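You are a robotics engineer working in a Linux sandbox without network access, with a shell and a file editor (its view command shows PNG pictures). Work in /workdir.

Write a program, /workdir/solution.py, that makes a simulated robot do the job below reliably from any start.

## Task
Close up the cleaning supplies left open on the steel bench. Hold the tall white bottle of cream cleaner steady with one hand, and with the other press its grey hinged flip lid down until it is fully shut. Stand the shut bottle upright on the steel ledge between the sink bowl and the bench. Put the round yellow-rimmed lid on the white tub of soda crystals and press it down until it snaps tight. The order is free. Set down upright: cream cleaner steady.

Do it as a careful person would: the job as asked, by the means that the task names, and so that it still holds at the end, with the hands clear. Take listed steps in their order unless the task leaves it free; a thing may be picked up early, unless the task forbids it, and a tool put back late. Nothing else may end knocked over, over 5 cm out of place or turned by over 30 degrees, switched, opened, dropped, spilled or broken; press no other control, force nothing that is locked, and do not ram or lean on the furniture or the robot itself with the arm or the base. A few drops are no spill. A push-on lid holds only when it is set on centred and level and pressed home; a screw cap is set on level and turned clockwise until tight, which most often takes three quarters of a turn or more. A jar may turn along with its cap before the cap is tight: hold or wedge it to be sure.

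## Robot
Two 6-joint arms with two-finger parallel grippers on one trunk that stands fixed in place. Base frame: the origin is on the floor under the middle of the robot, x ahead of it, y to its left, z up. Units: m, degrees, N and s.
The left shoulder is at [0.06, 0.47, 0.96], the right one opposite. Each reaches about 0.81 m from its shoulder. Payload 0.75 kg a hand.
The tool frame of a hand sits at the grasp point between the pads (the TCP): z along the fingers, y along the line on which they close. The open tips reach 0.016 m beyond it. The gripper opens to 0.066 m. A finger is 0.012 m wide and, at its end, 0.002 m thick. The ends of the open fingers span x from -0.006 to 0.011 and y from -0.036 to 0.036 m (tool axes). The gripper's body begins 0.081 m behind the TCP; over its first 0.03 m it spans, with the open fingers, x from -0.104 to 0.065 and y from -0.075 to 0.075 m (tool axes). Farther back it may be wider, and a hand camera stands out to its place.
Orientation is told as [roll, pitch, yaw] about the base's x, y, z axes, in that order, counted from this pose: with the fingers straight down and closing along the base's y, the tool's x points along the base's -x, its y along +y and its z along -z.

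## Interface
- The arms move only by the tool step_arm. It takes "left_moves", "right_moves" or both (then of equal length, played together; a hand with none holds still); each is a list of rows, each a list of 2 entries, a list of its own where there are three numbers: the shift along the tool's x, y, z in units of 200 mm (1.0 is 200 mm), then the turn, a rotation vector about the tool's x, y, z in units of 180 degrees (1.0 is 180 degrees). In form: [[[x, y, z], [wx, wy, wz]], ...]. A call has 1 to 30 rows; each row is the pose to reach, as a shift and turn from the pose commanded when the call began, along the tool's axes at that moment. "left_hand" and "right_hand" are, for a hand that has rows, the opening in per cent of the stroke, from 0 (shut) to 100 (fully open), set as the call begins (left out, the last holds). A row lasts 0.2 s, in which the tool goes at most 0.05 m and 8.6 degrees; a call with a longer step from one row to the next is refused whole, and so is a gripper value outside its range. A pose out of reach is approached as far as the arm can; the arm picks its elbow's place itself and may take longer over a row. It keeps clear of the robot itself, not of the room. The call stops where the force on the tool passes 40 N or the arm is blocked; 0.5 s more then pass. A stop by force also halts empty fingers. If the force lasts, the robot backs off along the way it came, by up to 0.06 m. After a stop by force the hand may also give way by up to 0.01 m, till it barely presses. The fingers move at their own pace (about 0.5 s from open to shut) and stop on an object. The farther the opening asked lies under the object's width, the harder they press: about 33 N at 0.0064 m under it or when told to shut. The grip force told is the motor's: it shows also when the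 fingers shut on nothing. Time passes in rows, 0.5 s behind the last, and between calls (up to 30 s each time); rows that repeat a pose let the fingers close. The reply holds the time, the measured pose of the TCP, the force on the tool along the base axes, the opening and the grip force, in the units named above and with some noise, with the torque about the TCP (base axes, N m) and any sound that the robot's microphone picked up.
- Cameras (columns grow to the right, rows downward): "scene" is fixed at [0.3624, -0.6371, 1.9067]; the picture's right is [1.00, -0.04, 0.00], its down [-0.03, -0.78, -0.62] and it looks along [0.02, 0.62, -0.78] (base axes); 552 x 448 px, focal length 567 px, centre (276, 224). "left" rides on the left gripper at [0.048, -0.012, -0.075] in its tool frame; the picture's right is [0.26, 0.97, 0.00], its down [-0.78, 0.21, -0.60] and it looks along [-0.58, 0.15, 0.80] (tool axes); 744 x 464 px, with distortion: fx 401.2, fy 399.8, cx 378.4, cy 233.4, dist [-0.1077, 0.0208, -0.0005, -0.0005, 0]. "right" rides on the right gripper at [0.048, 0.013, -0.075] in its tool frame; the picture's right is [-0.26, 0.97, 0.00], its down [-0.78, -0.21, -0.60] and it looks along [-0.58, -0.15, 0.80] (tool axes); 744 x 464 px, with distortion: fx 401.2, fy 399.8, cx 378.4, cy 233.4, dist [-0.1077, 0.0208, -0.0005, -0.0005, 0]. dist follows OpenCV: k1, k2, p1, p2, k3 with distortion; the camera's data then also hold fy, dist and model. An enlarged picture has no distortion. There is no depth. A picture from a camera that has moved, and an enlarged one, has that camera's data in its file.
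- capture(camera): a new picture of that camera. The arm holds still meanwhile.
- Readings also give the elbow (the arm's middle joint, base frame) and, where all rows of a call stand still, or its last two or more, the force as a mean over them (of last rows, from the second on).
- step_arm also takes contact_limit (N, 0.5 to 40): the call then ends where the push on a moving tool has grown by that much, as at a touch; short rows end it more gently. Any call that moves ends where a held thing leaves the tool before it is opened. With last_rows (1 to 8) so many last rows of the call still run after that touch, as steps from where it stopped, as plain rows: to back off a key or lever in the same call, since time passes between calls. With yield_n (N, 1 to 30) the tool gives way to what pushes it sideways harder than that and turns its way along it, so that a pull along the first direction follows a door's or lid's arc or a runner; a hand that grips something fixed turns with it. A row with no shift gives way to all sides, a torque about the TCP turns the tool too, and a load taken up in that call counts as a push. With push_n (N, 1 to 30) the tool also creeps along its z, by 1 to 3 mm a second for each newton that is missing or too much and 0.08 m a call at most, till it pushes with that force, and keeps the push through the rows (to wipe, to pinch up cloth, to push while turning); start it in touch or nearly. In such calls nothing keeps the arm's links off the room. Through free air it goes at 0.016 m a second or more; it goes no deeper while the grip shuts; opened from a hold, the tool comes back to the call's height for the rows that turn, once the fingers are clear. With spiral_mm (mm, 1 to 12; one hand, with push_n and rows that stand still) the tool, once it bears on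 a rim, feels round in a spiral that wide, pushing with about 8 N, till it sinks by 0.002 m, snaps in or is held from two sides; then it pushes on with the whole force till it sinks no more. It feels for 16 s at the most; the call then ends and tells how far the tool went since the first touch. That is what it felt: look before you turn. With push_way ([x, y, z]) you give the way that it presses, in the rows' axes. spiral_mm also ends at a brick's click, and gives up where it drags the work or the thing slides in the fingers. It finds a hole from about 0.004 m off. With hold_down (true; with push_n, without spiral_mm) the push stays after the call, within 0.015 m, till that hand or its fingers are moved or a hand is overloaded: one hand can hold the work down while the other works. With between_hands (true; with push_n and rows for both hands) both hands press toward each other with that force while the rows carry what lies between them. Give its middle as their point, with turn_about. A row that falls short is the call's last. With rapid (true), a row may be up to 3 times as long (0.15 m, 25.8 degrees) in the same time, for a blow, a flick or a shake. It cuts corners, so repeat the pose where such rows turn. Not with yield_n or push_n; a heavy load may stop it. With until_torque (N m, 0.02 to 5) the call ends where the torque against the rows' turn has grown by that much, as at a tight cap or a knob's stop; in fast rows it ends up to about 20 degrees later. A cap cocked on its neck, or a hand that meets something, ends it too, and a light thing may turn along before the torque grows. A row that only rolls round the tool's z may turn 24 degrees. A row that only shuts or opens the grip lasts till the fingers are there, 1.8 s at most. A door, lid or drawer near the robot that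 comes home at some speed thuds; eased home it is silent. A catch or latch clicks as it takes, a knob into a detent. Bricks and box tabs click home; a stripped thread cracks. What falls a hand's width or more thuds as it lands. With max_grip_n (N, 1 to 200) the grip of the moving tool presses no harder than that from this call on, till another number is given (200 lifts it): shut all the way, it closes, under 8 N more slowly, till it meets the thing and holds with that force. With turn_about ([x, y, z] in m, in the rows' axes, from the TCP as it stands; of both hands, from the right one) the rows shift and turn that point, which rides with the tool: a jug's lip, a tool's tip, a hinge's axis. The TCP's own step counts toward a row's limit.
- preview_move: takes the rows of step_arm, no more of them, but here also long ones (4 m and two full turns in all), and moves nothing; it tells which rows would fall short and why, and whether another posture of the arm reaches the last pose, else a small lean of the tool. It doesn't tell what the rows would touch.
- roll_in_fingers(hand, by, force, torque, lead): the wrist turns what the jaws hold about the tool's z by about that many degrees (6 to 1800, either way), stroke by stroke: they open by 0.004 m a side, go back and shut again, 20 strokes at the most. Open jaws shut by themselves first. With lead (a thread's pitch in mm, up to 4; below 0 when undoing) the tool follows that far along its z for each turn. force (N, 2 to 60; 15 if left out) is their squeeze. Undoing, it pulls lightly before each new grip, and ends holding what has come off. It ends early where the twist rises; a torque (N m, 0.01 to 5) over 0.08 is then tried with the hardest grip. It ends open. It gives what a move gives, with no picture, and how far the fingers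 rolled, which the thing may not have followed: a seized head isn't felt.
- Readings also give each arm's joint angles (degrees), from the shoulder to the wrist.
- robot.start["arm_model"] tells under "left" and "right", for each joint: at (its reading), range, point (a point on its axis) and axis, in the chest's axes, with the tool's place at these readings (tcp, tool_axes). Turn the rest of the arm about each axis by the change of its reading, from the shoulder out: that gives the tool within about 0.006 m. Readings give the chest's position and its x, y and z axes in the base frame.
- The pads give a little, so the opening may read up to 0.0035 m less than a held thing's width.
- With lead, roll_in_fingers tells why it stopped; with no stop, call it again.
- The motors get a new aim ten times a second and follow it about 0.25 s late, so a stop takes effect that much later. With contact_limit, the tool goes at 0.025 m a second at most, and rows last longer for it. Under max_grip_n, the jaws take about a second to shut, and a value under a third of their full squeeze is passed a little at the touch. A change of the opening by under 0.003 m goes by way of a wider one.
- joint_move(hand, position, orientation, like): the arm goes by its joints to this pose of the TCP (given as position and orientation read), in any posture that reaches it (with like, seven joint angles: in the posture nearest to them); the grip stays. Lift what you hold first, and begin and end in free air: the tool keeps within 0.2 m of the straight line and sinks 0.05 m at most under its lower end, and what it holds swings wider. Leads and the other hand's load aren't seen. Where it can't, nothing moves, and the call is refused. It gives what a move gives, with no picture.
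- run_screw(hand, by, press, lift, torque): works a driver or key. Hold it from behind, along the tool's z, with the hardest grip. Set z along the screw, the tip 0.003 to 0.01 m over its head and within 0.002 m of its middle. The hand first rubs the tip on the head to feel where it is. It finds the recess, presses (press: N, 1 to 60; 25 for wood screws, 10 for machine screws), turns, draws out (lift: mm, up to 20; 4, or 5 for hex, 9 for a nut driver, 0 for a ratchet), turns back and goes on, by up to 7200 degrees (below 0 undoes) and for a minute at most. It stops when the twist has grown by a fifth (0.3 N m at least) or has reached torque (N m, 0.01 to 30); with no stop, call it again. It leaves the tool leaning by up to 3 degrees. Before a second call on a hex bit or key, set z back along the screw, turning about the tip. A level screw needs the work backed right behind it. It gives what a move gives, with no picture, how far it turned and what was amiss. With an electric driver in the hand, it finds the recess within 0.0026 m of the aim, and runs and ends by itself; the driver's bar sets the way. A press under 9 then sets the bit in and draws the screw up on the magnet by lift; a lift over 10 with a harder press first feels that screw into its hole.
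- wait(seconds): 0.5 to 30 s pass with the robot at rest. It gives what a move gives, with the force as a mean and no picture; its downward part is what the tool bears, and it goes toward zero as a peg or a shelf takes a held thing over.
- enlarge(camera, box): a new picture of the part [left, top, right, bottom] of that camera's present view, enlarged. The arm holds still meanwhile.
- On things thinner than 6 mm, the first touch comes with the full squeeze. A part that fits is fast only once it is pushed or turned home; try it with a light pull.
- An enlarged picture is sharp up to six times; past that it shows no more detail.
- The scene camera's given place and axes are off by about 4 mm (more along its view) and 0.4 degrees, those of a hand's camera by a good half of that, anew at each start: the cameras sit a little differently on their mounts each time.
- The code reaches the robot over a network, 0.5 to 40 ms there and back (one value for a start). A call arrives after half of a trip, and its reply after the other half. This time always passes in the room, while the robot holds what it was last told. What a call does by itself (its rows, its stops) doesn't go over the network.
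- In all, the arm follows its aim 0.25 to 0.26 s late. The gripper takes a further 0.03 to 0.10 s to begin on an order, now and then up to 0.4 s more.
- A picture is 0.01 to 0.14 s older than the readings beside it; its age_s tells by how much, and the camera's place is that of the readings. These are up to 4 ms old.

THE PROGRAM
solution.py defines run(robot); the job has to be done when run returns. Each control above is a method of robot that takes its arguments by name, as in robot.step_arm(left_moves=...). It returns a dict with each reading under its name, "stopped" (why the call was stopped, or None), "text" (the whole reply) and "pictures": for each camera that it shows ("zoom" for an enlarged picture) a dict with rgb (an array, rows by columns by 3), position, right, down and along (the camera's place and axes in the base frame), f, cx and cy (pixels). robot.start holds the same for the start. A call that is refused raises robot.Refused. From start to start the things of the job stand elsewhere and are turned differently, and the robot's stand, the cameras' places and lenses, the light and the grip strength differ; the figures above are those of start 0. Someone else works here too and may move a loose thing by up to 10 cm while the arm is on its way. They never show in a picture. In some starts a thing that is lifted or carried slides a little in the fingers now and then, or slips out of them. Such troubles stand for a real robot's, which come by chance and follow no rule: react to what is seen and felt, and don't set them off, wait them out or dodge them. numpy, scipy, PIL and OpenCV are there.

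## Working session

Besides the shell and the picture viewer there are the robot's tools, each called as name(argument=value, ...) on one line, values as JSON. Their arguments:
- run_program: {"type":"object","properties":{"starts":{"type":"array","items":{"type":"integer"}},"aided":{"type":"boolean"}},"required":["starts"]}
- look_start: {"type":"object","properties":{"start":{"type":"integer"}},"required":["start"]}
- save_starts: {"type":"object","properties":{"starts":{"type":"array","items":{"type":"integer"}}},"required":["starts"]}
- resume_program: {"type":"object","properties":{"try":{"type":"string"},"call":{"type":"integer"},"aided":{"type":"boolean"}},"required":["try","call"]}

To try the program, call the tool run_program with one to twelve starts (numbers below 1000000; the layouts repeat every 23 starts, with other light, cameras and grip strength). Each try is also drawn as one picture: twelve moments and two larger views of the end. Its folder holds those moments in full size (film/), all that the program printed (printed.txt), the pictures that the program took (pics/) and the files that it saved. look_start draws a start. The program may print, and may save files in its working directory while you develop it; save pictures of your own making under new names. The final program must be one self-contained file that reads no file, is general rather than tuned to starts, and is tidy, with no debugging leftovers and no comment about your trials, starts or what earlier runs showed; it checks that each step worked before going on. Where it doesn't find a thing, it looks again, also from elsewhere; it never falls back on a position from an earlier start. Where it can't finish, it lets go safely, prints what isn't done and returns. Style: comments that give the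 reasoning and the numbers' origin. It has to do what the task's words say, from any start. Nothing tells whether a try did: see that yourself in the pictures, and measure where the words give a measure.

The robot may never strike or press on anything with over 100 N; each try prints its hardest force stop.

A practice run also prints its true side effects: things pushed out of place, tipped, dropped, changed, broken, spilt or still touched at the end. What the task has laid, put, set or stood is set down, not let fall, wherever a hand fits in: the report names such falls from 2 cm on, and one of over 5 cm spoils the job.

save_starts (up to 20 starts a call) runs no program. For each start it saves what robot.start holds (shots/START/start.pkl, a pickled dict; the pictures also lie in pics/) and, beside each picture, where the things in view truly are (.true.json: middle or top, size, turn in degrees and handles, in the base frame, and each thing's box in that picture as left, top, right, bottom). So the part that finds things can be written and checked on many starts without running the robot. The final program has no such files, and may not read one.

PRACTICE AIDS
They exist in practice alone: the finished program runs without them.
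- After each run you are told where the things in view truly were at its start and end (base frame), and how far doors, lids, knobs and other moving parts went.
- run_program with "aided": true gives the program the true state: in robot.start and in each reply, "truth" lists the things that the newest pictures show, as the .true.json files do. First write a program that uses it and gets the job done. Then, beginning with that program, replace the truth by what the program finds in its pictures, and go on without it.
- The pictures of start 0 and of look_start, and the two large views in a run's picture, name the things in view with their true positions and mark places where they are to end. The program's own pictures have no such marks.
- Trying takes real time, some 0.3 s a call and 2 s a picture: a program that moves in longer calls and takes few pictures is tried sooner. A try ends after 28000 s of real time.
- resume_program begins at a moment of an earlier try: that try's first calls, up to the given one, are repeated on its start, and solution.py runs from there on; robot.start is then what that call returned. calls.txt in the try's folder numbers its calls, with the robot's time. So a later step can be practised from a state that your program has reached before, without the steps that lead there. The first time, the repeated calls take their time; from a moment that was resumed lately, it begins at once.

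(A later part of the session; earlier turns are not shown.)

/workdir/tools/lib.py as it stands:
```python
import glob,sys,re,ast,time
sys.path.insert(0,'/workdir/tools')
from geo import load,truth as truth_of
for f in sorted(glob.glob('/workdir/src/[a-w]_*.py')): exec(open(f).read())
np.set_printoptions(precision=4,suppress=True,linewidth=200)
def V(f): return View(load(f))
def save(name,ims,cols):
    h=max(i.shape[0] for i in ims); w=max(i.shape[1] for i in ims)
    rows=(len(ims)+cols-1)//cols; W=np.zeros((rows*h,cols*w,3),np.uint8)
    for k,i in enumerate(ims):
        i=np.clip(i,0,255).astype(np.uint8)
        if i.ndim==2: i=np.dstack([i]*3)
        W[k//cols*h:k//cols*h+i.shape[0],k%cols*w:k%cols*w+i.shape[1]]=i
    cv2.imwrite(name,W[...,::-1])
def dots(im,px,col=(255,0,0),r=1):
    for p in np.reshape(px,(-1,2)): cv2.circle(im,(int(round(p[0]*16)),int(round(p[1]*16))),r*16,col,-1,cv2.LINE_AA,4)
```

```bash
cd /workdir && sed -n 1320,1620p solution.py
```

```text
def slide_to_edge(arm, bench, tub):
    """Slides the lid till it juts out over the edge; returns where it then lies."""
    for _ in range(6):
        lid = look_for_lid(arm, bench)
        if lid[0] - bench.front < INSET + 0.006:
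            return lid
        shift, from_behind = way_to_edge(lid, bench.front, tub)
        near, axes = hover_over_lid(arm, lid, azimuth=bearing(-shift) if from_behind else None)
        if np.linalg.norm((near - lid)[:2]) > 0.025:
            continue                                # it has been moved meanwhile
        if from_behind:
            shove_lid(arm, near, axes, shift, near[2] - LABEL_OVER_SKIRT / 2, 0.04)
        else:
            drag_lid(arm, near, axes, shift * min(1, 0.06 / np.linalg.norm(shift)))
    raise Trouble("the tub's lid would not slide to the edge")


def holds_lid(arm):
    return 0.002 < arm.width < 0.015


def sight_from_side(arm, lid, ahead, axes):
    """The lid's middle as the hand sees it when about to pinch, and the error in the hand's tilt.
    In this posture the readings are off in another way, by up to 35 mm, and the camera looks to
    the left of the fingers: so the first look is taken with the hand swung to the right."""
    sighted = False
    for aside, swing in ((0.045, -0.17), (0.012, 0.0), (0.03, -0.08), (0.0, -0.1)):
        arm.move(lid - 0.095 * ahead + aside * np.cross(ahead, UP) + 0.04 * UP, turn(swing * UP) @ axes)
        seen = see_lid(arm, lid[2])
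        if seen is None:
            continue
        if np.linalg.norm((seen[0] - lid)[:2]) > (0.015 if sighted else 0.06):
            break
        if sighted:
            return seen[:2]
        lid, sighted = seen[0], True
    raise Trouble("the tub's lid is not where it was")


def pinch_lid(arm, lid, bench):
    """Pinches the jutting rim. Returns the hand's axes that will hold the lid level."""
    # The wrist needs 0.24 m of room from the shoulder's axis; the hand comes as square as that allows.
    for azimuth in np.radians([-10, -15, -20, -25, -30, -35, -40]):
        ahead = heading(azimuth)
        if np.linalg.norm((lid - 0.25 * ahead - SHOULDER[arm.side])[:2]) > 0.24:
            break
    # Sloping by 18 degrees, the hand's body stays clear of the robot's own table.
    axes = tool_axes(azimuth, np.radians(18), -np.pi / 2)
    arm.move(lid - 0.1 * ahead + 0.12 * UP, axes, speed=0.2, opening=STROKE)
    lid, error = sight_from_side(arm, lid, ahead, axes)
    pinch = lid - (LID_RADIUS - BITE) * ahead - (LABEL_OVER_SKIRT - 0.005) * UP - axes @ TIP_MIDDLE
    arm.move(pinch - (BITE + 0.023) * ahead + 0.01 * UP, error @ axes, opening=0.036)
    arm.move(pinch - (BITE + 0.013) * ahead, error @ axes, speed=0.05, within=0.002)
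    if arm.follow([(pinch, error @ axes)], speed=0.03) and (pinch - arm.p) @ ahead < 0.007:
        arm.grip(0.0, rows=5)
    else:                                           # the fingers have met the bench: it is nearer than it seemed
        bench.front -= 0.005
    if not holds_lid(arm):
        arm.grip(0.036, rows=4)
        arm.move(pinch - 0.05 * ahead, speed=0.04)
        raise Trouble("the fingers missed the lid's rim")
    return error @ tool_axes(azimuth, 0.0, -np.pi / 2)


def carry_lid(arm, poses, speed):
    for _ in range(3):
        arrived = arm.follow(poses, speed)
        if not holds_lid(arm):
            raise Trouble("the lid slipped out of the fingers")
        if arrived:
            return
        poses = poses[-1:]
    raise Trouble(f"the lid met something: {arm.stopped}")


def bring_lid_over_tub(arm, watch, high):
    """Carries the lid at this height till it is over the tub, wherever that now stands."""
    level = arm.axes
    for _ in range(3):
        tub = watch.tub
        # Turned to the left, the hand reaches farther.
        for swing in np.radians(np.arange(0, 90, 10)):
            axes = turn(swing * UP) @ level
            over = np.r_[(tub - (SET_BACK + LID_RADIUS - BITE + TIP) * axes[:, 2])[:2], high]
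            if bearing(axes[:, 2]) > -0.2 and arm.reaches(over + [0.04, 0.04, 0], axes):
                break
        carry_lid(arm, [(over, axes)], 0.12)
        watch.lid()
        if np.linalg.norm(watch.tub - tub) < 0.015:
            return
    raise Trouble("the tub does not stay in one place")


def lower_lid(arm, watch):
    """Steers the pinched lid down onto the rim by what the watching camera sees."""
    level = arm.axes
    ahead = unit(level[:, 2] * [1, 1, 0])
    for clearance in (0.028, 0.016, 0.016, 0.016, None):
        seen = watch.lid()
        if seen is None:
            watch.cameras.reverse()                 # glare may hide it from this one
            raise Trouble("the held lid is not to be seen over the tub")
        offset, normal = seen
        # Held deeper, it is laid farther back, but with its middle well inside the rim.
        set_back = np.clip(watch.bite + 0.003, SET_BACK, RIM_RADIUS - 0.015)
        # It droops by some 10 degrees, and comes to rest where its skirt crosses the rim.
        height = (offset + set_back / 2 * levelled(normal) @ ahead)[2] - LABEL_OVER_SKIRT
        miss = (offset + set_back * ahead) * [1, 1, 0]
        if clearance is None or height < 0.022 and np.linalg.norm(miss) < 0.003:
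            break
        if np.linalg.norm(miss) > 0.02:             # too far to the side to sink at the same time
            clearance = max(height, 0.035)
        carry_lid(arm, [(arm.p - miss + (clearance - height) * UP, level)], 0.04)
    if np.linalg.norm(miss) > 0.007:
        raise Trouble("the lid could not be brought over the tub")
    carry_lid(arm, [(arm.p - miss - height * UP, level)], 0.02)


def let_go_of_lid(arm):
    """The lid's near side sinks with the lower finger, which then has to pass under its skirt."""
    place, back = arm.p, -unit(arm.axes[:, 2] * [1, 1, 0])
    for opening in (0.02, 0.035, 0.05, STROKE):
        arm.grip(opening, rows=1)
    if arm.p[2] > place[2] + 0.008:                 # the finger stands on the rim: off it, then down
        arm.move(arm.p + 0.012 * back, speed=0.04)
        arm.move(np.r_[arm.p[:2], place[2] - 0.005], speed=0.04)
    arm.move(place + 0.05 * back - 0.005 * UP, speed=0.05)


def lay_lid_on_tub(arm, watch, level):
    """Lays the pinched lid on the rim, a little short of the middle; failing that, back where it was."""
    ahead = unit(level[:, 2] * [1, 1, 0])
    start, pinched = arm.pose
    # 50 mm over the rim, its drooping far side still clears it.
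    high = start[2] + TUB_HEIGHT + 0.05
    # Inward first, so that it is over the bench and not over its edge.
    way_up = [(start + 0.025 * UP, pinched), (start + 0.05 * (ahead + UP), pinched),
              (np.r_[(start + 0.075 * ahead)[:2], high], level)]
    try:
        carry_lid(arm, way_up, 0.1)
        bring_lid_over_tub(arm, watch, high)
        lower_lid(arm, watch)
    except Trouble:
        if holds_lid(arm):
            arm.follow([(np.r_[arm.p[:2], high], arm.axes), *way_up[::-1], (start + 0.006 * ahead, pinched)], 0.08)
        raise
    finally:
        let_go_of_lid(arm)
        arm.move(np.r_[arm.p[:2], high + 0.04])


def nudge_lid(arm, place, offset, normal):
    """Off centre, the lid hangs down on the side where it juts out. Pushed from there, its skirt
    guides it round the rim; the last 7 mm only bend the arm or slide the tub along."""
    way, off = -unit(offset * [1, 1, 0] / 0.008 + normal * [1, 1, 0] / 0.1), np.linalg.norm(offset[:2])
    # Parted fingers keep it on course over a long way, but they have to face that way.
    parted = off > 0.015 and way @ unit((place - SHOULDER[arm.side]) * [1, 1, 0]) > 0.1
    # Its low side has to rise as it goes. Steeper fingers overhang and hold it down, so that it jams.
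    lid, axes = hover_over_lid(arm, place, normal, bearing(way) if parted else None, steepest=60)
    height = lid[2] - LID_RADIUS * np.arccos(normal[2]) - LABEL_OVER_SKIRT + 0.003
    shove_lid(arm, lid, axes, (off + 0.007) * way, height, 0.03 if parted else 0.0)


def press_lid(arm, place, normal):
    """Presses on the lid's middle, harder step by step up to some 35 N, till it snaps."""
    lid, axes = hover_over_lid(arm, place, normal)
    top = lid + TOP_OVER_LABEL * UP - axes @ TIP_CORNER
    arm.move(top + 0.02 * UP, axes, opening=0.0)
    for depth in (0.012, 0.02, 0.028):
        arm.follow([(top - depth * UP, axes)], speed=0.025)
        if "snap" in arm.heard or arm.stopped:
            break
    arm.move(top + 0.06 * UP, axes, speed=0.08)


def seat_and_press_lid(arm, watch):
    """Nudges the laid lid till it drops over the rim, and presses it home."""
    presses, nudged_from = 0, None
    for _ in range(8):
        arm.move(*arm.home, speed=0.25)             # out of the watching camera's way
        seen = watch.lid()
        if nudged_from is not None:
            watch.pushed += watch.tub - nudged_from
        if seen is None or np.linalg.norm(seen[0]) > 0.05:
            raise Trouble("the lid does not lie on the tub")
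        offset, normal = seen
        off = np.linalg.norm(offset[:2])
        seated = lies_level(normal) and off < 0.012
        # Seated and twice pressed in full, it is home even if the snap went unheard.
        if "snap" in arm.heard and off < 0.015 or seated and presses >= 2:
            return
        # Only a skirt that hangs over the rim takes the tub along.
        slid = nudged_from is not None and np.linalg.norm(watch.tub - nudged_from) > 0.006
        if seated or not presses and (off < 0.003 or slid and off < 0.012):
            presses, nudged_from = presses + 1, None
            press_lid(arm, watch.tub + offset, normal)
        elif np.linalg.norm(watch.pushed) < 0.03:
            presses, nudged_from = 0, watch.tub
            nudge_lid(arm, watch.tub + offset, offset, normal)
        else:
            raise Trouble("more nudges at the lid would push the tub out of its place")
    raise Trouble("the lid did not snap onto the tub")


# ---------------------------------------------------------------- the job

class Bench:
    """The x of the bench's front edge and the middle of the ledge, once they have been seen."""

    def __init__(self):
        self.front = self.ledge = None
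        self.corrected = False

    def correct_front(self, edge):
        # A hand tilted by 8 degrees sees the edge 45 mm off. Later sightings have the lid in the
        # way; they count only where they keep it farther from falling off.
        if edge is not None and not self.corrected and abs(edge - self.front) < 0.045:
            self.front, self.corrected = edge, True
        elif edge is not None and 0 < edge - self.front < 0.012:
            self.front = edge


class Job:
    """The steps, each of which begins by looking, so that it can be begun anew after a failure."""

    def __init__(self, robot):
        self.robot = robot
        self.left, self.right = Arm(robot, "left"), Arm(robot, "right")
        self.watch, self.bench = Watch(robot, self.left), Bench()
        self.flip_lid_shut = False

    def persist(self, step, tries, recover=None):
        """Tries a step, and makes the hands safe after each failure. True if it worked."""
        for _ in range(tries):
            try:
                step()
                return True
            except (Trouble, self.robot.Refused, ValueError) as trouble:    # the last: a fit without data
                print(f"{step.__name__}: {trouble}")
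            if recover is not None:
                self.persist(recover, 1)
        return False

    def close_bottle(self):
        left, right, bench = self.left, self.right, self.bench
        if bench.front is None:
            bench.front = look_for_front(self.robot, right)
        if bench.ledge is None:
            bench.ledge = look_for_ledge(self.robot, left, bench.front)
        if not self.flip_lid_shut:
            shut_flip_lid(left, right, bench.front, bench.ledge)
            self.flip_lid_shut = True
        if not stand_on_ledge(left, bench.ledge):
            self.flip_lid_shut = False
            raise Trouble("the flip lid has come open again")

    def close_tub(self):
        right, watch, bench = self.right, self.watch, self.bench
        if bench.front is None:
            bench.front = look_for_front(self.robot, right)
        right.move(*right.home, speed=0.25)
        if not watch.lid_lies_on_tub():
            watch.find_tub()
            lid = slide_to_edge(right, bench, watch.tub)
            lay_lid_on_tub(right, watch, pinch_lid(right, lid, bench))
        seat_and_press_lid(right, watch)

    def park_right(self):
        """Up and back first, since it may stand among things."""
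        right = self.right
        try:
            if gap(right.pose, right.home)[0] > 0.02:
                right.move(np.r_[right.p[:2], max(right.p[2] + 0.02, 1.1)])
                right.move(right.p + 0.05 * unit((SHOULDER["right"] - right.p) * [1, 1, 0]))
            right.move(*right.home, speed=0.25, opening=STROKE)
        except Trouble:                             # a straight way may bend the folded wrist to its end
            right.anchor(right.swing(self.robot.start))

    def park_left(self):
        self.left.move(*self.left.home, speed=0.25, opening=STROKE)

    def leave_bottle(self):
        self.persist(self.park_right, 1)
        back_off(self.left, 0.075)


def run(robot):
    job, missing = Job(robot), []
    if not job.persist(job.close_bottle, 10, job.leave_bottle):
        missing += [] if job.flip_lid_shut else ["the bottle's flip lid is not shut"]
        missing += ["the bottle has not been stood on the ledge"]
    job.persist(job.park_left, 2)
    if not job.persist(job.close_tub, 5, job.park_right):
        missing += ["the tub is not closed"]
    job.persist(job.park_right, 2)
    job.persist(job.park_left, 2)
    print("Not done: " + "; ".join(missing) if missing else "All done.")
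```

run_program(starts=[3013,3014,3015,3016,3017,3018,3019,3020,3021,3022,3023,3024], aided=false)

```text
start 3013: the program ran to its end; ended at 192 s after 121 calls; force stops 0; side effects: none; picture: runs/068_start3013/film.png
truly, at the start (base frame, m): cream cleaner bottle middle [0.472, -0.05, 1.036], turned -175.0 degrees; cream cleaner flip lid middle [0.48, -0.059, 1.193], turned to 50.0 degrees (shut 0.0, open 165.0); sink ledge top [0.69, 0.245, 0.88], turned -90.0 degrees; soda crystals tub middle [0.53, -0.15, 0.942], turned -90.0 degrees; lid middle [0.47, -0.28, 0.893], turned -90.0 degrees; teaspoon middle [0.63, -0.585, 0.895], turned -88.0 degrees
truly, at the end (base frame, m): cream cleaner bottle middle [0.683, 0.242, 1.028], turned -137.0 degrees; cream cleaner flip lid middle [0.682, 0.242, 1.177], turned to -0.0 degrees (shut 0.0, open 165.0); soda crystals tub middle [0.533, -0.148, 0.942], turned -90.0 degrees; folding stool middle [0.099, 0.662, 0.518], turned -90.0 degrees
truly, parts that move: cream cleaner flip lid turns from 0 (shut) to 165 (open) degrees: 50 at the start, -0 to 50 on the way, -0 at the end; dish soap dispenser push pad slides from 0 (shut) to 12 (open) mm: -0 at the start, -0 to -0 on the way, -0 at the end; spray trigger turns from 0 (shut) to 20 (open) degrees: -0 at the start, -0 to -0 on the way, -0 at the end; tap spout turns from -55 (shut) to 55 (open) degrees: 0 at the start, 0 to 0 on the way, 0 at the end; glasswasher start button slides from 0 (shut) to 2 (open) mm: -0 at the start, -0 to -0 on the way, -0 at the end; glasswasher program dial turns from 0 (shut) to 240 (open) degrees: 0 at the start, 0 to 0 on the way, 0 at the end; glasswasher power button slides from 0 (shut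) to 2 (open) mm: -0 at the start, -0 to -0 on the way, -0 at the end
All done.

start 3014: the program ran to its end; ended at 217 s after 143 calls; force stops 0; side effects: none; picture: runs/068_start3014/film.png
truly, at the start (base frame, m): cream cleaner bottle middle [0.36, 0.032, 1.036], turned 147.0 degrees; cream cleaner flip lid middle [0.361, 0.02, 1.193], turned to 50.0 degrees (shut 0.0, open 165.0); sink ledge top [0.59, 0.245, 0.88], turned -90.0 degrees; soda crystals tub middle [0.389, -0.103, 0.942], turned 105.0 degrees; lid middle [0.37, -0.28, 0.893], turned -90.0 degrees; dish brush middle [0.578, -0.48, 0.908], turned 86.0 degrees; teaspoon middle [0.53, -0.585, 0.895], turned -88.0 degrees
truly, at the end (base frame, m): cream cleaner bottle middle [0.594, 0.235, 1.028], turned -180.0 degrees; cream cleaner flip lid middle [0.593, 0.235, 1.177], turned to -0.0 degrees (shut 0.0, open 165.0); soda crystals tub middle [0.391, -0.102, 0.942], turned 105.0 degrees; teaspoon middle [0.53, -0.585, 0.895], turned -88.0 degrees; cereal bowl middle [0.585, -0.73, 0.922], turned -90.0 degrees; folding stool middle [-0.001, 0.662, 0.518], turned -90.0 degrees
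truly, parts that move: cream cleaner flip lid turns from 0 (shut) to 165 (open) degrees: 50 at the start, -0 to 50 on the way, -0 at the end; dish soap dispenser push pad slides from 0 (shut) to 12 (open) mm: -0 at the start, -0 to -0 on the way, -0 at the end; spray trigger turns from 0 (shut) to 20 (open) degrees: -0 at the start, -0 to -0 on the way, -0 at the end; tap lever turns from 0 (shut) to 38 (open) degrees: 0 at the start, 0 to 0 on the way, 0 at the end; tap spout turns from -55 (shut) to 55 (open) degrees: 0 at the start, 0 to 0 on the way, 0 at the end; glasswasher program dial turns from 0 (shut) to 240 (open) degrees: 0 at the start, 0 to 0 on the way, 0 at the end
close_bottle: the bottle slipped out of the fingers
All done.

start 3015: the program ran to its end; ended at 206 s after 142 calls; force stops 0; side effects: none; picture: runs/068_start3015/film.png
truly, at the start (base frame, m): cream cleaner bottle middle [0.441, 0.019, 1.036], turned -128.0 degrees; cream cleaner flip lid middle [0.453, 0.019, 1.193], turned to 50.0 degrees (shut 0.0, open 165.0); sink ledge top [0.64, 0.245, 0.88], turned -90.0 degrees; soda crystals tub middle [0.349, -0.135, 0.942], turned 0.0 degrees; lid middle [0.42, -0.28, 0.893], turned -90.0 degrees; teaspoon middle [0.58, -0.585, 0.895], turned -88.0 degrees; dish brush middle [0.628, -0.48, 0.908], turned 86.0 degrees
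truly, at the end (base frame, m): cream cleaner bottle middle [0.638, 0.233, 1.028], turned -90.0 degrees; cream cleaner flip lid middle [0.637, 0.233, 1.177], turned to -0.0 degrees (shut 0.0, open 165.0); sink ledge top [0.64, 0.245, 0.88], turned -90.0 degrees; soda crystals tub middle [0.35, -0.134, 0.942], turned 0.0 degrees; teaspoon middle [0.58, -0.585, 0.895], turned -88.0 degrees
truly, parts that move: cream cleaner flip lid turns from 0 (shut) to 165 (open) degrees: 50 at the start, -0 to 50 on the way, -0 at the end; dish soap dispenser push pad slides from 0 (shut) to 12 (open) mm: -0 at the start, -0 to -0 on the way, -0 at the end; tap spout turns from -55 (shut) to 55 (open) degrees: 0 at the start, 0 to 0 on the way, 0 at the end; spray trigger turns from 0 (shut) to 20 (open) degrees: -0 at the start, -0 to -0 on the way, -0 at the end; glasswasher start button slides from 0 (shut) to 2 (open) mm: -0 at the start, -0 to -0 on the way, -0 at the end; glasswasher program dial turns from 0 (shut) to 240 (open) degrees: 0 at the start, 0 to 0 on the way, 0 at the end; glasswasher power button slides from 0 (shut) to 2 (open) mm: -0 at the start, -0 to -0 on the way, -0 at the end
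close_bottle: the bottle slipped out of the fingers
All done.

start 3016: the program ran to its end; ended at 219 s after 139 calls; force stops 0; side effects: none; picture: runs/068_start3016/film.png
truly, at the start (base frame, m): cream cleaner bottle middle [0.416, 0.089, 1.036], turned -179.0 degrees; cream cleaner flip lid middle [0.424, 0.079, 1.193], turned to 50.0 degrees (shut 0.0, open 165.0); sink ledge top [0.59, 0.295, 0.88], turned -90.0 degrees; soda crystals tub middle [0.37, -0.062, 0.942], turned -161.0 degrees; teaspoon middle [0.53, -0.535, 0.895], turned -88.0 degrees; lid middle [0.37, -0.23, 0.893], turned -90.0 degrees; dish brush middle [0.578, -0.43, 0.908], turned 86.0 degrees; cereal bowl middle [0.585, -0.68, 0.922], turned -90.0 degrees
truly, at the end (base frame, m): cream cleaner bottle middle [0.592, 0.265, 1.028], turned -151.0 degrees; cream cleaner flip lid middle [0.592, 0.265, 1.177], turned to -0.0 degrees (shut 0.0, open 165.0); sink ledge top [0.59, 0.295, 0.88], turned -90.0 degrees; soda crystals tub middle [0.37, -0.062, 0.942], turned -162.0 degrees; teaspoon middle [0.53, -0.535, 0.895], turned -88.0 degrees; cereal bowl middle [0.585, -0.68, 0.922], turned -90.0 degrees
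truly, parts that move: cream cleaner flip lid turns from 0 (shut) to 165 (open) degrees: 50 at the start, -0 to 50 on the way, -0 at the end; dish soap dispenser push pad slides from 0 (shut) to 12 (open) mm: -0 at the start, -0 to -0 on the way, -0 at the end; spray trigger turns from 0 (shut) to 20 (open) degrees: -0 at the start, -0 to -0 on the way, -0 at the end; tap spout turns from -55 (shut) to 55 (open) degrees: 0 at the start, 0 to 0 on the way, 0 at the end; glasswasher program dial turns from 0 (shut) to 240 (open) degrees: 0 at the start, 0 to 0 on the way, 0 at the end
All done.

start 3017: the program ran to its end; ended at 180 s after 121 calls; force stops 0; side effects: none; picture: runs/068_start3017/film.png
truly, at the start (base frame, m): cream cleaner bottle middle [0.4, 0.021, 1.036], turned -22.0 degrees; cream cleaner flip lid middle [0.397, 0.033, 1.193], turned to 50.0 degrees (shut 0.0, open 165.0); sink ledge top [0.59, 0.245, 0.88], turned -90.0 degrees; soda crystals tub middle [0.359, -0.134, 0.942], turned -109.0 degrees; lid middle [0.37, -0.28, 0.893], turned -90.0 degrees; teaspoon middle [0.53, -0.585, 0.895], turned -88.0 degrees; dish brush middle [0.578, -0.48, 0.908], turned 86.0 degrees
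truly, at the end (base frame, m): cream cleaner bottle middle [0.579, 0.224, 1.028], turned 1.0 degrees; cream cleaner flip lid middle [0.579, 0.224, 1.177], turned to -0.0 degrees (shut 0.0, open 165.0); soda crystals tub middle [0.364, -0.134, 0.942], turned -109.0 degrees; teaspoon middle [0.53, -0.585, 0.895], turned -88.0 degrees; cereal bowl middle [0.585, -0.73, 0.922], turned -90.0 degrees; folding stool middle [-0.001, 0.662, 0.518], turned -90.0 degrees
truly, parts that move: cream cleaner flip lid turns from 0 (shut) to 165 (open) degrees: 50 at the start, -0 to 50 on the way, -0 at the end; dish soap dispenser push pad slides from 0 (shut) to 12 (open) mm: -0 at the start, -0 to -0 on the way, -0 at the end; tap lever turns from 0 (shut) to 38 (open) degrees: 0 at the start, 0 to 0 on the way, 0 at the end; tap spout turns from -55 (shut) to 55 (open) degrees: 0 at the start, 0 to 0 on the way, 0 at the end; spray trigger turns from 0 (shut) to 20 (open) degrees: -0 at the start, -0 to -0 on the way, -0 at the end; glasswasher program dial turns from 0 (shut) to 240 (open) degrees: 0 at the start, 0 to 0 on the way, 0 at the end
All done.

start 3018: the program ran to its end; ended at 183 s after 120 calls; force stops 0; side effects: none; picture: runs/068_start3018/film.png
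truly, at the start (base frame, m): cream cleaner bottle middle [0.396, 0.068, 1.036], turned -71.0 degrees; cream cleaner flip lid middle [0.403, 0.078, 1.193], turned to 50.0 degrees (shut 0.0, open 165.0); sink ledge top [0.69, 0.295, 0.88], turned -90.0 degrees; soda crystals tub middle [0.413, -0.092, 0.942], turned -5.0 degrees; lid middle [0.47, -0.23, 0.893], turned -90.0 degrees; teaspoon middle [0.63, -0.535, 0.895], turned -88.0 degrees
truly, at the end (base frame, m): cream cleaner bottle middle [0.683, 0.282, 1.028], turned -37.0 degrees; cream cleaner flip lid middle [0.683, 0.281, 1.177], turned to -0.0 degrees (shut 0.0, open 165.0); soda crystals tub middle [0.416, -0.091, 0.942], turned -5.0 degrees
truly, parts that move: cream cleaner flip lid turns from 0 (shut) to 165 (open) degrees: 50 at the start, -0 to 50 on the way, -0 at the end; dish soap dispenser push pad slides from 0 (shut) to 12 (open) mm: -0 at the start, -0 to -0 on the way, -0 at the end; spray trigger turns from 0 (shut) to 20 (open) degrees: -0 at the start, -0 to -0 on the way, -0 at the end; tap spout turns from -55 (shut) to 55 (open) degrees: 0 at the start, 0 to 0 on the way, 0 at the end; glasswasher start button slides from 0 (shut) to 2 (open) mm: -0 at the start, -0 to -0 on the way, -0 at the end; glasswasher program dial turns from 0 (shut) to 240 (open) degrees: 0 at the start, 0 to 0 on the way, 0 at the end; top drawer slides from 0 (shut) to 420 (open) mm: 0 at the start, 0 to 0 on the way, 0 at the end
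All done.

start 3019: the program ran to its end; ended at 185 s after 113 calls; force stops 0; side effects: none; picture: runs/068_start3019/film.png
truly, at the start (base frame, m): cream cleaner bottle middle [0.417, -0.013, 1.036], turned 132.0 degrees; cream cleaner flip lid middle [0.415, -0.025, 1.193], turned to 50.0 degrees (shut 0.0, open 165.0); sink ledge top [0.64, 0.195, 0.88], turned -90.0 degrees; soda crystals tub middle [0.395, -0.143, 0.942], turned -94.0 degrees; lid middle [0.42, -0.33, 0.893], turned -90.0 degrees; dish brush middle [0.628, -0.53, 0.908], turned 86.0 degrees; teaspoon middle [0.58, -0.635, 0.895], turned -88.0 degrees
truly, at the end (base frame, m): cream cleaner bottle middle [0.629, 0.176, 1.028], turned 159.0 degrees; cream cleaner flip lid middle [0.629, 0.176, 1.177], turned to -0.0 degrees (shut 0.0, open 165.0); sink ledge top [0.64, 0.195, 0.88], turned -90.0 degrees; soda crystals tub middle [0.398, -0.142, 0.942], turned -94.0 degrees; teaspoon middle [0.58, -0.635, 0.895], turned -88.0 degrees
truly, parts that move: cream cleaner flip lid turns from 0 (shut) to 165 (open) degrees: 50 at the start, -0 to 50 on the way, -0 at the end; dish soap dispenser push pad slides from 0 (shut) to 12 (open) mm: -0 at the start, -0 to -0 on the way, -0 at the end; tap spout turns from -55 (shut) to 55 (open) degrees: 0 at the start, 0 to 0 on the way, 0 at the end; spray trigger turns from 0 (shut) to 20 (open) degrees: -0 at the start, -0 to -0 on the way, -0 at the end; glasswasher program dial turns from 0 (shut) to 240 (open) degrees: 0 at the start, 0 to 0 on the way, 0 at the end; top drawer slides from 0 (shut) to 420 (open) mm: 0 at the start, 0 to 0 on the way, 0 at the end
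All done.

start 3020: the program ran to its end; ended at 199 s after 139 calls; force stops 0; side effects: none; picture: runs/068_start3020/film.png
truly, at the start (base frame, m): cream cleaner bottle middle [0.485, 0.039, 1.036], turned 76.0 degrees; cream cleaner flip lid middle [0.474, 0.034, 1.193], turned to 50.0 degrees (shut 0.0, open 165.0); sink ledge top [0.69, 0.195, 0.88], turned -90.0 degrees; soda crystals tub middle [0.512, -0.161, 0.942], turned -109.0 degrees; lid middle [0.47, -0.33, 0.893], turned -90.0 degrees
truly, at the end (base frame, m): cream cleaner bottle middle [0.678, 0.196, 1.028], turned 95.0 degrees; cream cleaner flip lid middle [0.679, 0.196, 1.177], turned to -0.0 degrees (shut 0.0, open 165.0); soda crystals tub middle [0.516, -0.159, 0.942], turned -109.0 degrees
truly, parts that move: cream cleaner flip lid turns from 0 (shut) to 165 (open) degrees: 50 at the start, -0 to 50 on the way, -0 at the end; dish soap dispenser push pad slides from 0 (shut) to 12 (open) mm: -0 at the start, -0 to -0 on the way, -0 at the end; spray trigger turns from 0 (shut) to 20 (open) degrees: -0 at the start, -0 to -0 on the way, -0 at the end; tap spout turns from -55 (shut) to 55 (open) degrees: 0 at the start, 0 to 0 on the way, 0 at the end; glasswasher start button slides from 0 (shut) to 2 (open) mm: -0 at the start, -0 to -0 on the way, -0 at the end; glasswasher program dial turns from 0 (shut) to 240 (open) degrees: 0 at the start, 0 to 0 on the way, 0 at the end; top drawer slides from 0 (shut) to 420 (open) mm: 0 at the start, 0 to 0 on the way, 0 at the end
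All done.

start 3021: the program ran to its end; ended at 263 s after 144 calls; force stops 0; side effects: none; picture: runs/068_start3021/film.png
truly, at the start (base frame, m): cream cleaner bottle middle [0.526, 0.044, 1.036], turned -58.0 degrees; cream cleaner flip lid middle [0.53, 0.056, 1.193], turned to 50.0 degrees (shut 0.0, open 165.0); sink ledge top [0.69, 0.245, 0.88], turned -90.0 degrees; soda crystals tub middle [0.464, -0.12, 0.942], turned 132.0 degrees; lid middle [0.47, -0.28, 0.893], turned -90.0 degrees; teaspoon middle [0.63, -0.585, 0.895], turned -88.0 degrees
truly, at the end (base frame, m): cream cleaner bottle middle [0.679, 0.231, 1.028], turned -42.0 degrees; cream cleaner flip lid middle [0.679, 0.23, 1.177], turned to -0.0 degrees (shut 0.0, open 165.0); soda crystals tub middle [0.468, -0.118, 0.942], turned 132.0 degrees; folding stool middle [0.099, 0.662, 0.518], turned -90.0 degrees
truly, parts that move: cream cleaner flip lid turns from 0 (shut) to 165 (open) degrees: 50 at the start, -0 to 50 on the way, -0 at the end; dish soap dispenser push pad slides from 0 (shut) to 12 (open) mm: -0 at the start, -0 to -0 on the way, -0 at the end; spray trigger turns from 0 (shut) to 20 (open) degrees: -0 at the start, -0 to -0 on the way, -0 at the end; tap lever turns from 0 (shut) to 38 (open) degrees: 0 at the start, 0 to 0 on the way, 0 at the end; tap spout turns from -55 (shut) to 55 (open) degrees: 0 at the start, 0 to 0 on the way, 0 at the end; glasswasher start button slides from 0 (shut) to 2 (open) mm: -0 at the start, -0 to -0 on the way, -0 at the end; glasswasher program dial turns from 0 (shut) to 240 (open) degrees: 0 at the start, 0 to 0 on the way, 0 at the end
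All done.

start 3022: the program ran to its end; ended at 247 s after 138 calls; force stops 0; side effects: none; picture: runs/068_start3022/film.png
truly, at the start (base frame, m): cream cleaner bottle middle [0.401, 0.096, 1.036], turned 52.0 degrees; cream cleaner flip lid middle [0.389, 0.096, 1.193], turned to 50.0 degrees (shut 0.0, open 165.0); sink ledge top [0.64, 0.245, 0.88], turned -90.0 degrees; soda crystals tub middle [0.411, -0.128, 0.942], turned 105.0 degrees; lid middle [0.42, -0.28, 0.893], turned -90.0 degrees; teaspoon middle [0.58, -0.585, 0.895], turned -88.0 degrees; dish brush middle [0.628, -0.48, 0.908], turned 86.0 degrees
truly, at the end (base frame, m): cream cleaner bottle middle [0.65, 0.22, 1.028], turned 88.0 degrees; cream cleaner flip lid middle [0.65, 0.22, 1.177], turned to -0.0 degrees (shut 0.0, open 165.0); sink ledge top [0.64, 0.245, 0.88], turned -90.0 degrees; soda crystals tub middle [0.415, -0.127, 0.942], turned 105.0 degrees; folding stool middle [0.049, 0.662, 0.518], turned -90.0 degrees
truly, parts that move: cream cleaner flip lid turns from 0 (shut) to 165 (open) degrees: 50 at the start, -0 to 50 on the way, -0 at the end; dish soap dispenser push pad slides from 0 (shut) to 12 (open) mm: -0 at the start, -0 to -0 on the way, -0 at the end; spray trigger turns from 0 (shut) to 20 (open) degrees: -0 at the start, -0 to -0 on the way, -0 at the end; tap lever turns from 0 (shut) to 38 (open) degrees: 0 at the start, 0 to 0 on the way, 0 at the end; tap spout turns from -55 (shut) to 55 (open) degrees: 0 at the start, 0 to 0 on the way, 0 at the end; glasswasher program dial turns from 0 (shut) to 240 (open) degrees: 0 at the start, 0 to 0 on the way, 0 at the end; glasswasher start button slides from 0 (shut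) to 2 (open) mm: -0 at the start, -0 to -0 on the way, -0 at the end; glasswasher power button slides from 0 (shut) to 2 (open) mm: -0 at the start, -0 to -0 on the way, -0 at the end
All done.

start 3023: the program ran to its end; ended at 216 s after 140 calls; force stops 0; side effects: none; picture: runs/068_start3023/film.png
truly, at the start (base frame, m): cream cleaner bottle middle [0.488, 0.036, 1.036], turned -82.0 degrees; cream cleaner flip lid middle [0.497, 0.045, 1.193], turned to 50.0 degrees (shut 0.0, open 165.0); sink ledge top [0.64, 0.245, 0.88], turned -90.0 degrees; soda crystals tub middle [0.444, -0.114, 0.942], turned -66.0 degrees; lid middle [0.42, -0.28, 0.893], turned -90.0 degrees; teaspoon middle [0.58, -0.585, 0.895], turned -88.0 degrees; dish brush middle [0.628, -0.48, 0.908], turned 86.0 degrees
truly, at the end (base frame, m): cream cleaner bottle middle [0.653, 0.24, 1.028], turned -44.0 degrees; cream cleaner flip lid middle [0.653, 0.24, 1.177], turned to -0.0 degrees (shut 0.0, open 165.0); soda crystals tub middle [0.448, -0.113, 0.942], turned -67.0 degrees; teaspoon middle [0.58, -0.585, 0.895], turned -88.0 degrees
truly, parts that move: cream cleaner flip lid turns from 0 (shut) to 165 (open) degrees: 50 at the start, -0 to 50 on the way, -0 at the end; dish soap dispenser push pad slides from 0 (shut) to 12 (open) mm: -0 at the start, -0 to -0 on the way, -0 at the end; tap spout turns from -55 (shut) to 55 (open) degrees: 0 at the start, 0 to 0 on the way, 0 at the end; spray trigger turns from 0 (shut) to 20 (open) degrees: -0 at the start, -0 to -0 on the way, -0 at the end; glasswasher program dial turns from 0 (shut) to 240 (open) degrees: 0 at the start, 0 to 0 on the way, 0 at the end; top drawer slides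 from 0 (shut) to 420 (open) mm: 0 at the start, 0 to 0 on the way, 0 at the end; glasswasher start button slides from 0 (shut) to 2 (open) mm: -0 at the start, -0 to -0 on the way, -0 at the end; glasswasher power button slides from 0 (shut) to 2 (open) mm: -0 at the start, -0 to -0 on the way, -0 at the end
All done.

start 3024: the program ran to its end; ended at 181 s after 115 calls; force stops 0; side effects: none; picture: runs/068_start3024/film.png
truly, at the start (base frame, m): cream cleaner bottle middle [0.401, 0.042, 1.036], turned -23.0 degrees; cream cleaner flip lid middle [0.398, 0.054, 1.193], turned to 50.0 degrees (shut 0.0, open 165.0); sink ledge top [0.69, 0.195, 0.88], turned -90.0 degrees; soda crystals tub middle [0.46, -0.155, 0.942], turned -79.0 degrees; lid middle [0.47, -0.33, 0.893], turned -90.0 degrees
truly, at the end (base frame, m): cream cleaner bottle middle [0.689, 0.211, 1.028], turned -1.0 degrees; cream cleaner flip lid middle [0.689, 0.21, 1.177], turned to -0.0 degrees (shut 0.0, open 165.0); sink ledge top [0.69, 0.195, 0.88], turned -90.0 degrees; soda crystals tub middle [0.46, -0.155, 0.942], turned -79.0 degrees; folding stool middle [0.099, 0.612, 0.518], turned -90.0 degrees
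truly, parts that move: cream cleaner flip lid turns from 0 (shut) to 165 (open) degrees: 50 at the start, -0 to 50 on the way, -0 at the end; dish soap dispenser push pad slides from 0 (shut) to 12 (open) mm: -0 at the start, -0 to -0 on the way, -0 at the end; spray trigger turns from 0 (shut) to 20 (open) degrees: -0 at the start, -0 to -0 on the way, -0 at the end; tap lever turns from 0 (shut) to 38 (open) degrees: 0 at the start, 0 to 0 on the way, 0 at the end; tap spout turns from -55 (shut) to 55 (open) degrees: 0 at the start, 0 to 0 on the way, 0 at the end; glasswasher start button slides from 0 (shut) to 2 (open) mm: -0 at the start, -0 to -0 on the way, -0 at the end; glasswasher program dial turns from 0 (shut) to 240 (open) degrees: 0 at the start, 0 to 0 on the way, 0 at the end
All done.
```

```bash
cd /workdir && OMP_NUM_THREADS=1 python tools/snapcheck.py 068; for d in runs/067_* runs/068_*; do cmp -s $d/solution.py solution.py || echo "differs $d"; done; head -12 runs/068_start3014/calls.txt | cut -c1-260; grep -l -i snap runs/068_*/calls.txt | wc -l
```

```text
068_start3013 tilt before/after [0.2 0.2] dz mm -1.5 across-sight 5.4 All done.
068_start3014 tilt before/after [0.1 0.1] dz mm -1.0 across-sight 0.0 All done.
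068_start3015 tilt before/after [0.1 0.1] dz mm -1.1 across-sight -1.8 All done.
068_start3016 tilt before/after [0.6 0.6] dz mm -1.2 across-sight -1.5 All done.
068_start3017 tilt before/after [0.5 0.5] dz mm -1.2 across-sight -1.3 All done.
068_start3018 tilt before/after [0.6 0.5] dz mm -1.1 across-sight -2.5 All done.
068_start3019 tilt before/after [0.3 0.3] dz mm -1.3 across-sight -1.4 All done.
068_start3020 tilt before/after [0.3 0.3] dz mm -1.4 across-sight -3.2 All done.
068_start3021 tilt before/after [0.2 0.2] dz mm -1.2 across-sight 0.7 All done.
068_start3022 tilt before/after [0.2 0.2] dz mm -1.2 across-sight -1.1 All done.
068_start3023 tilt before/after [0.2 0.2] dz mm -1.1 across-sight -1.8 All done.
068_start3024 tilt before/after [0.4 0.4] dz mm -1.2 across-sight -1.2 All done.
1 1.2 s joint_move
2 2.4 s joint_move
3 4.1 s step_arm
4 4.1 s capture
5 8.5 s step_arm
6 8.5 s capture
7 9.4 s step_arm
8 9.5 s capture
9 12.9 s step_arm
10 12.9 s capture
11 17.2 s step_arm
12 17.3 s capture
0
```

View /workdir/runs/068_start3016/film.png

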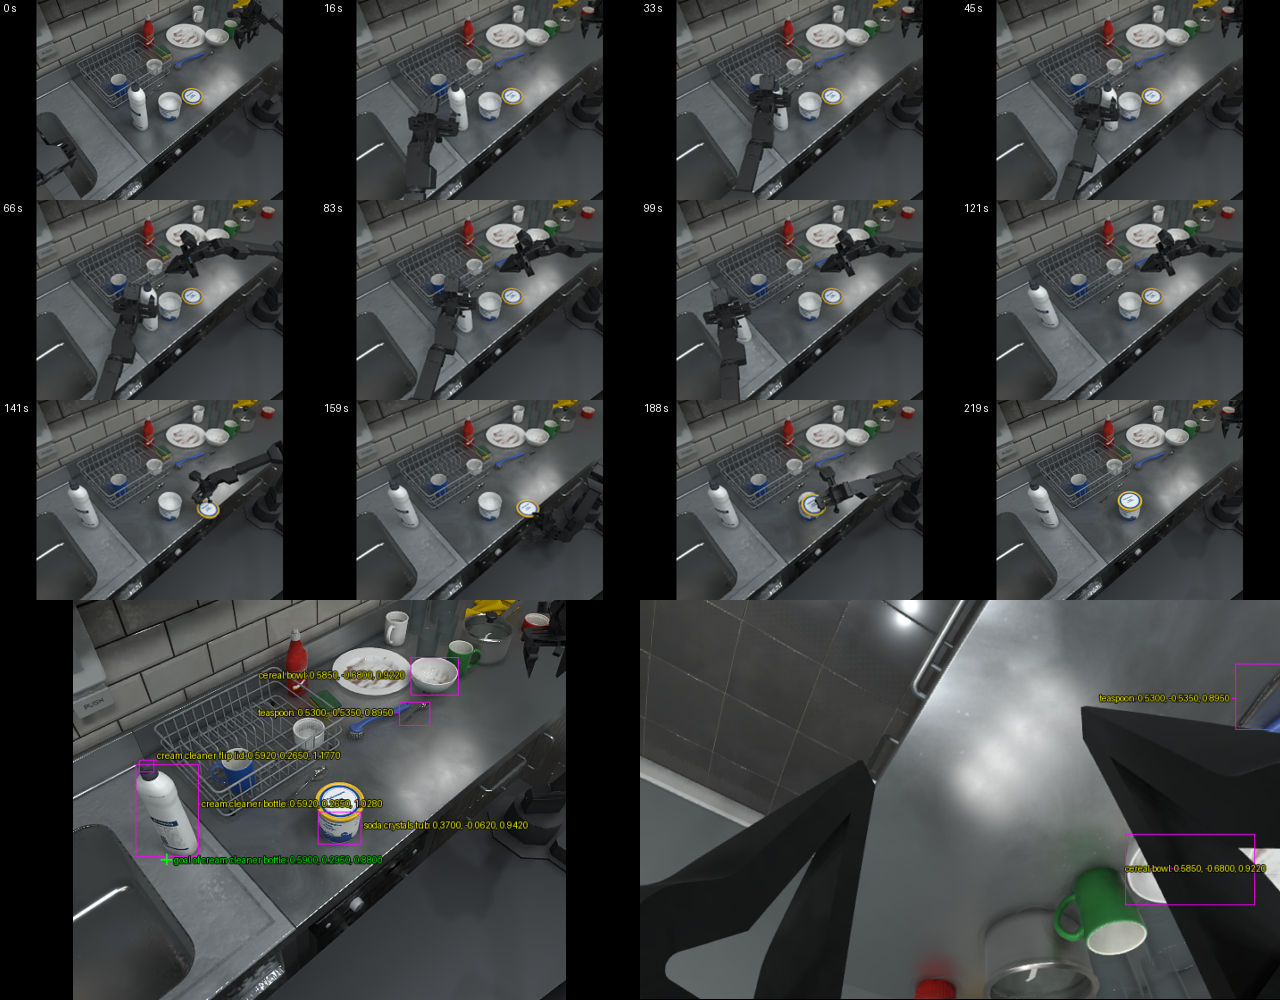

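View /workdir/view/snap.png

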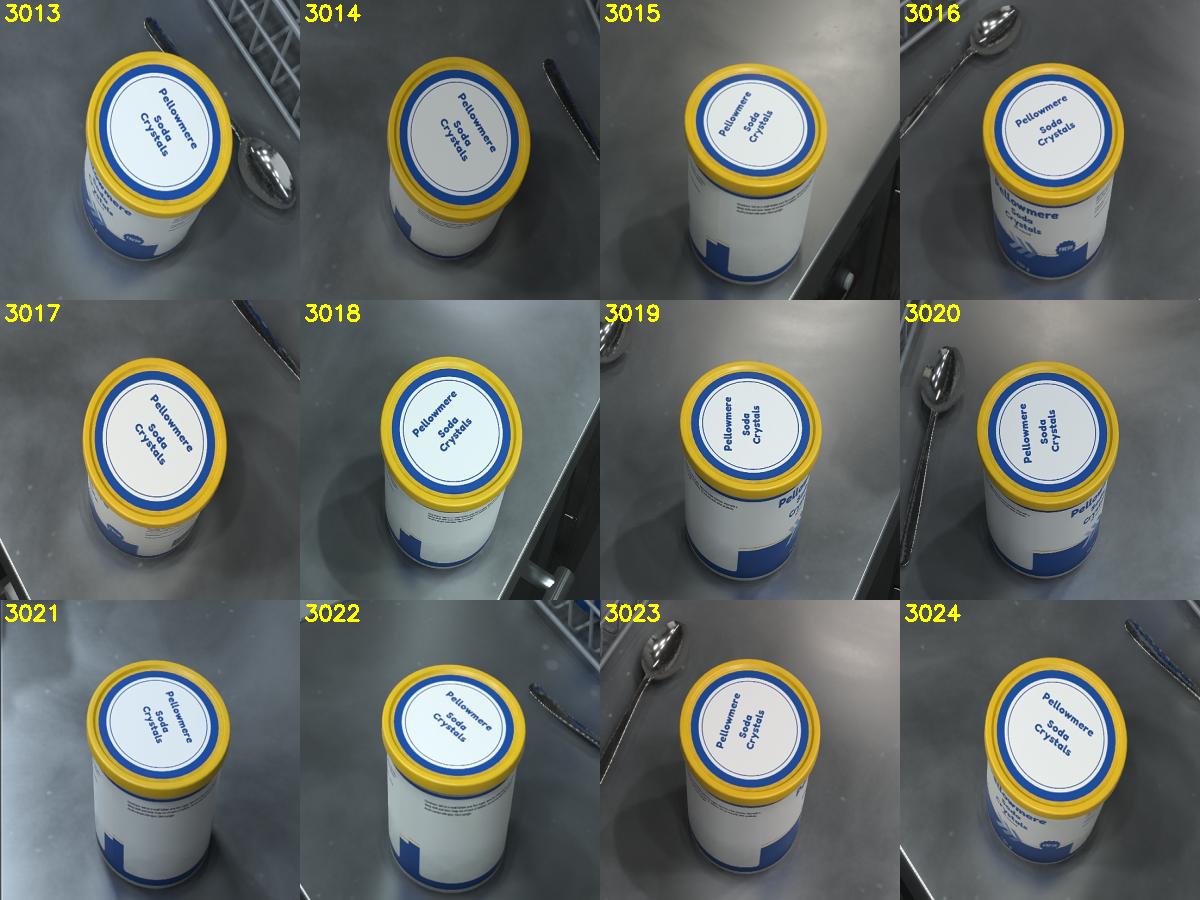

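View /workdir/runs/068_start3014/film.png

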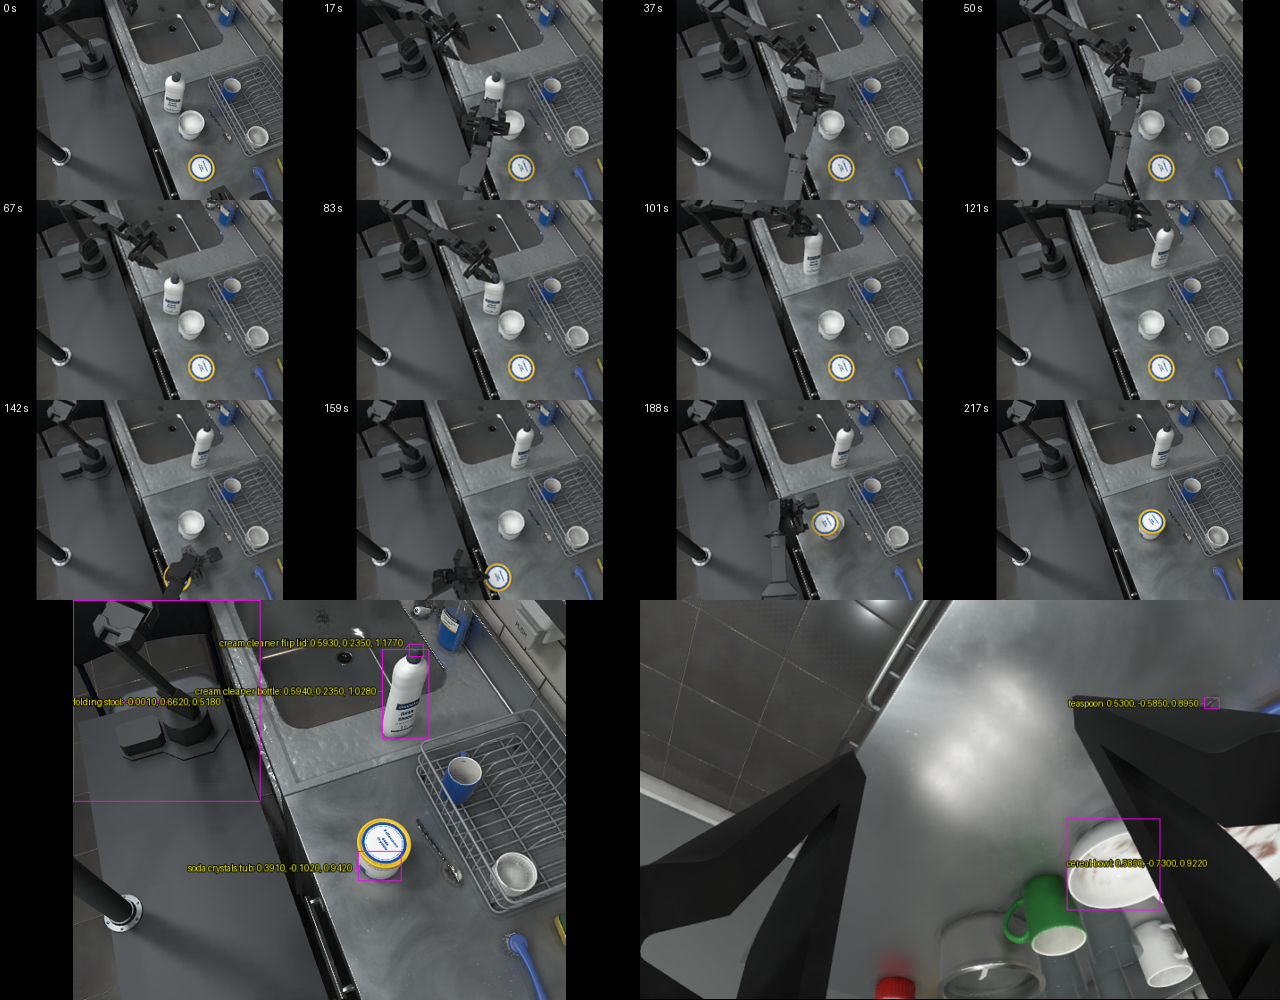

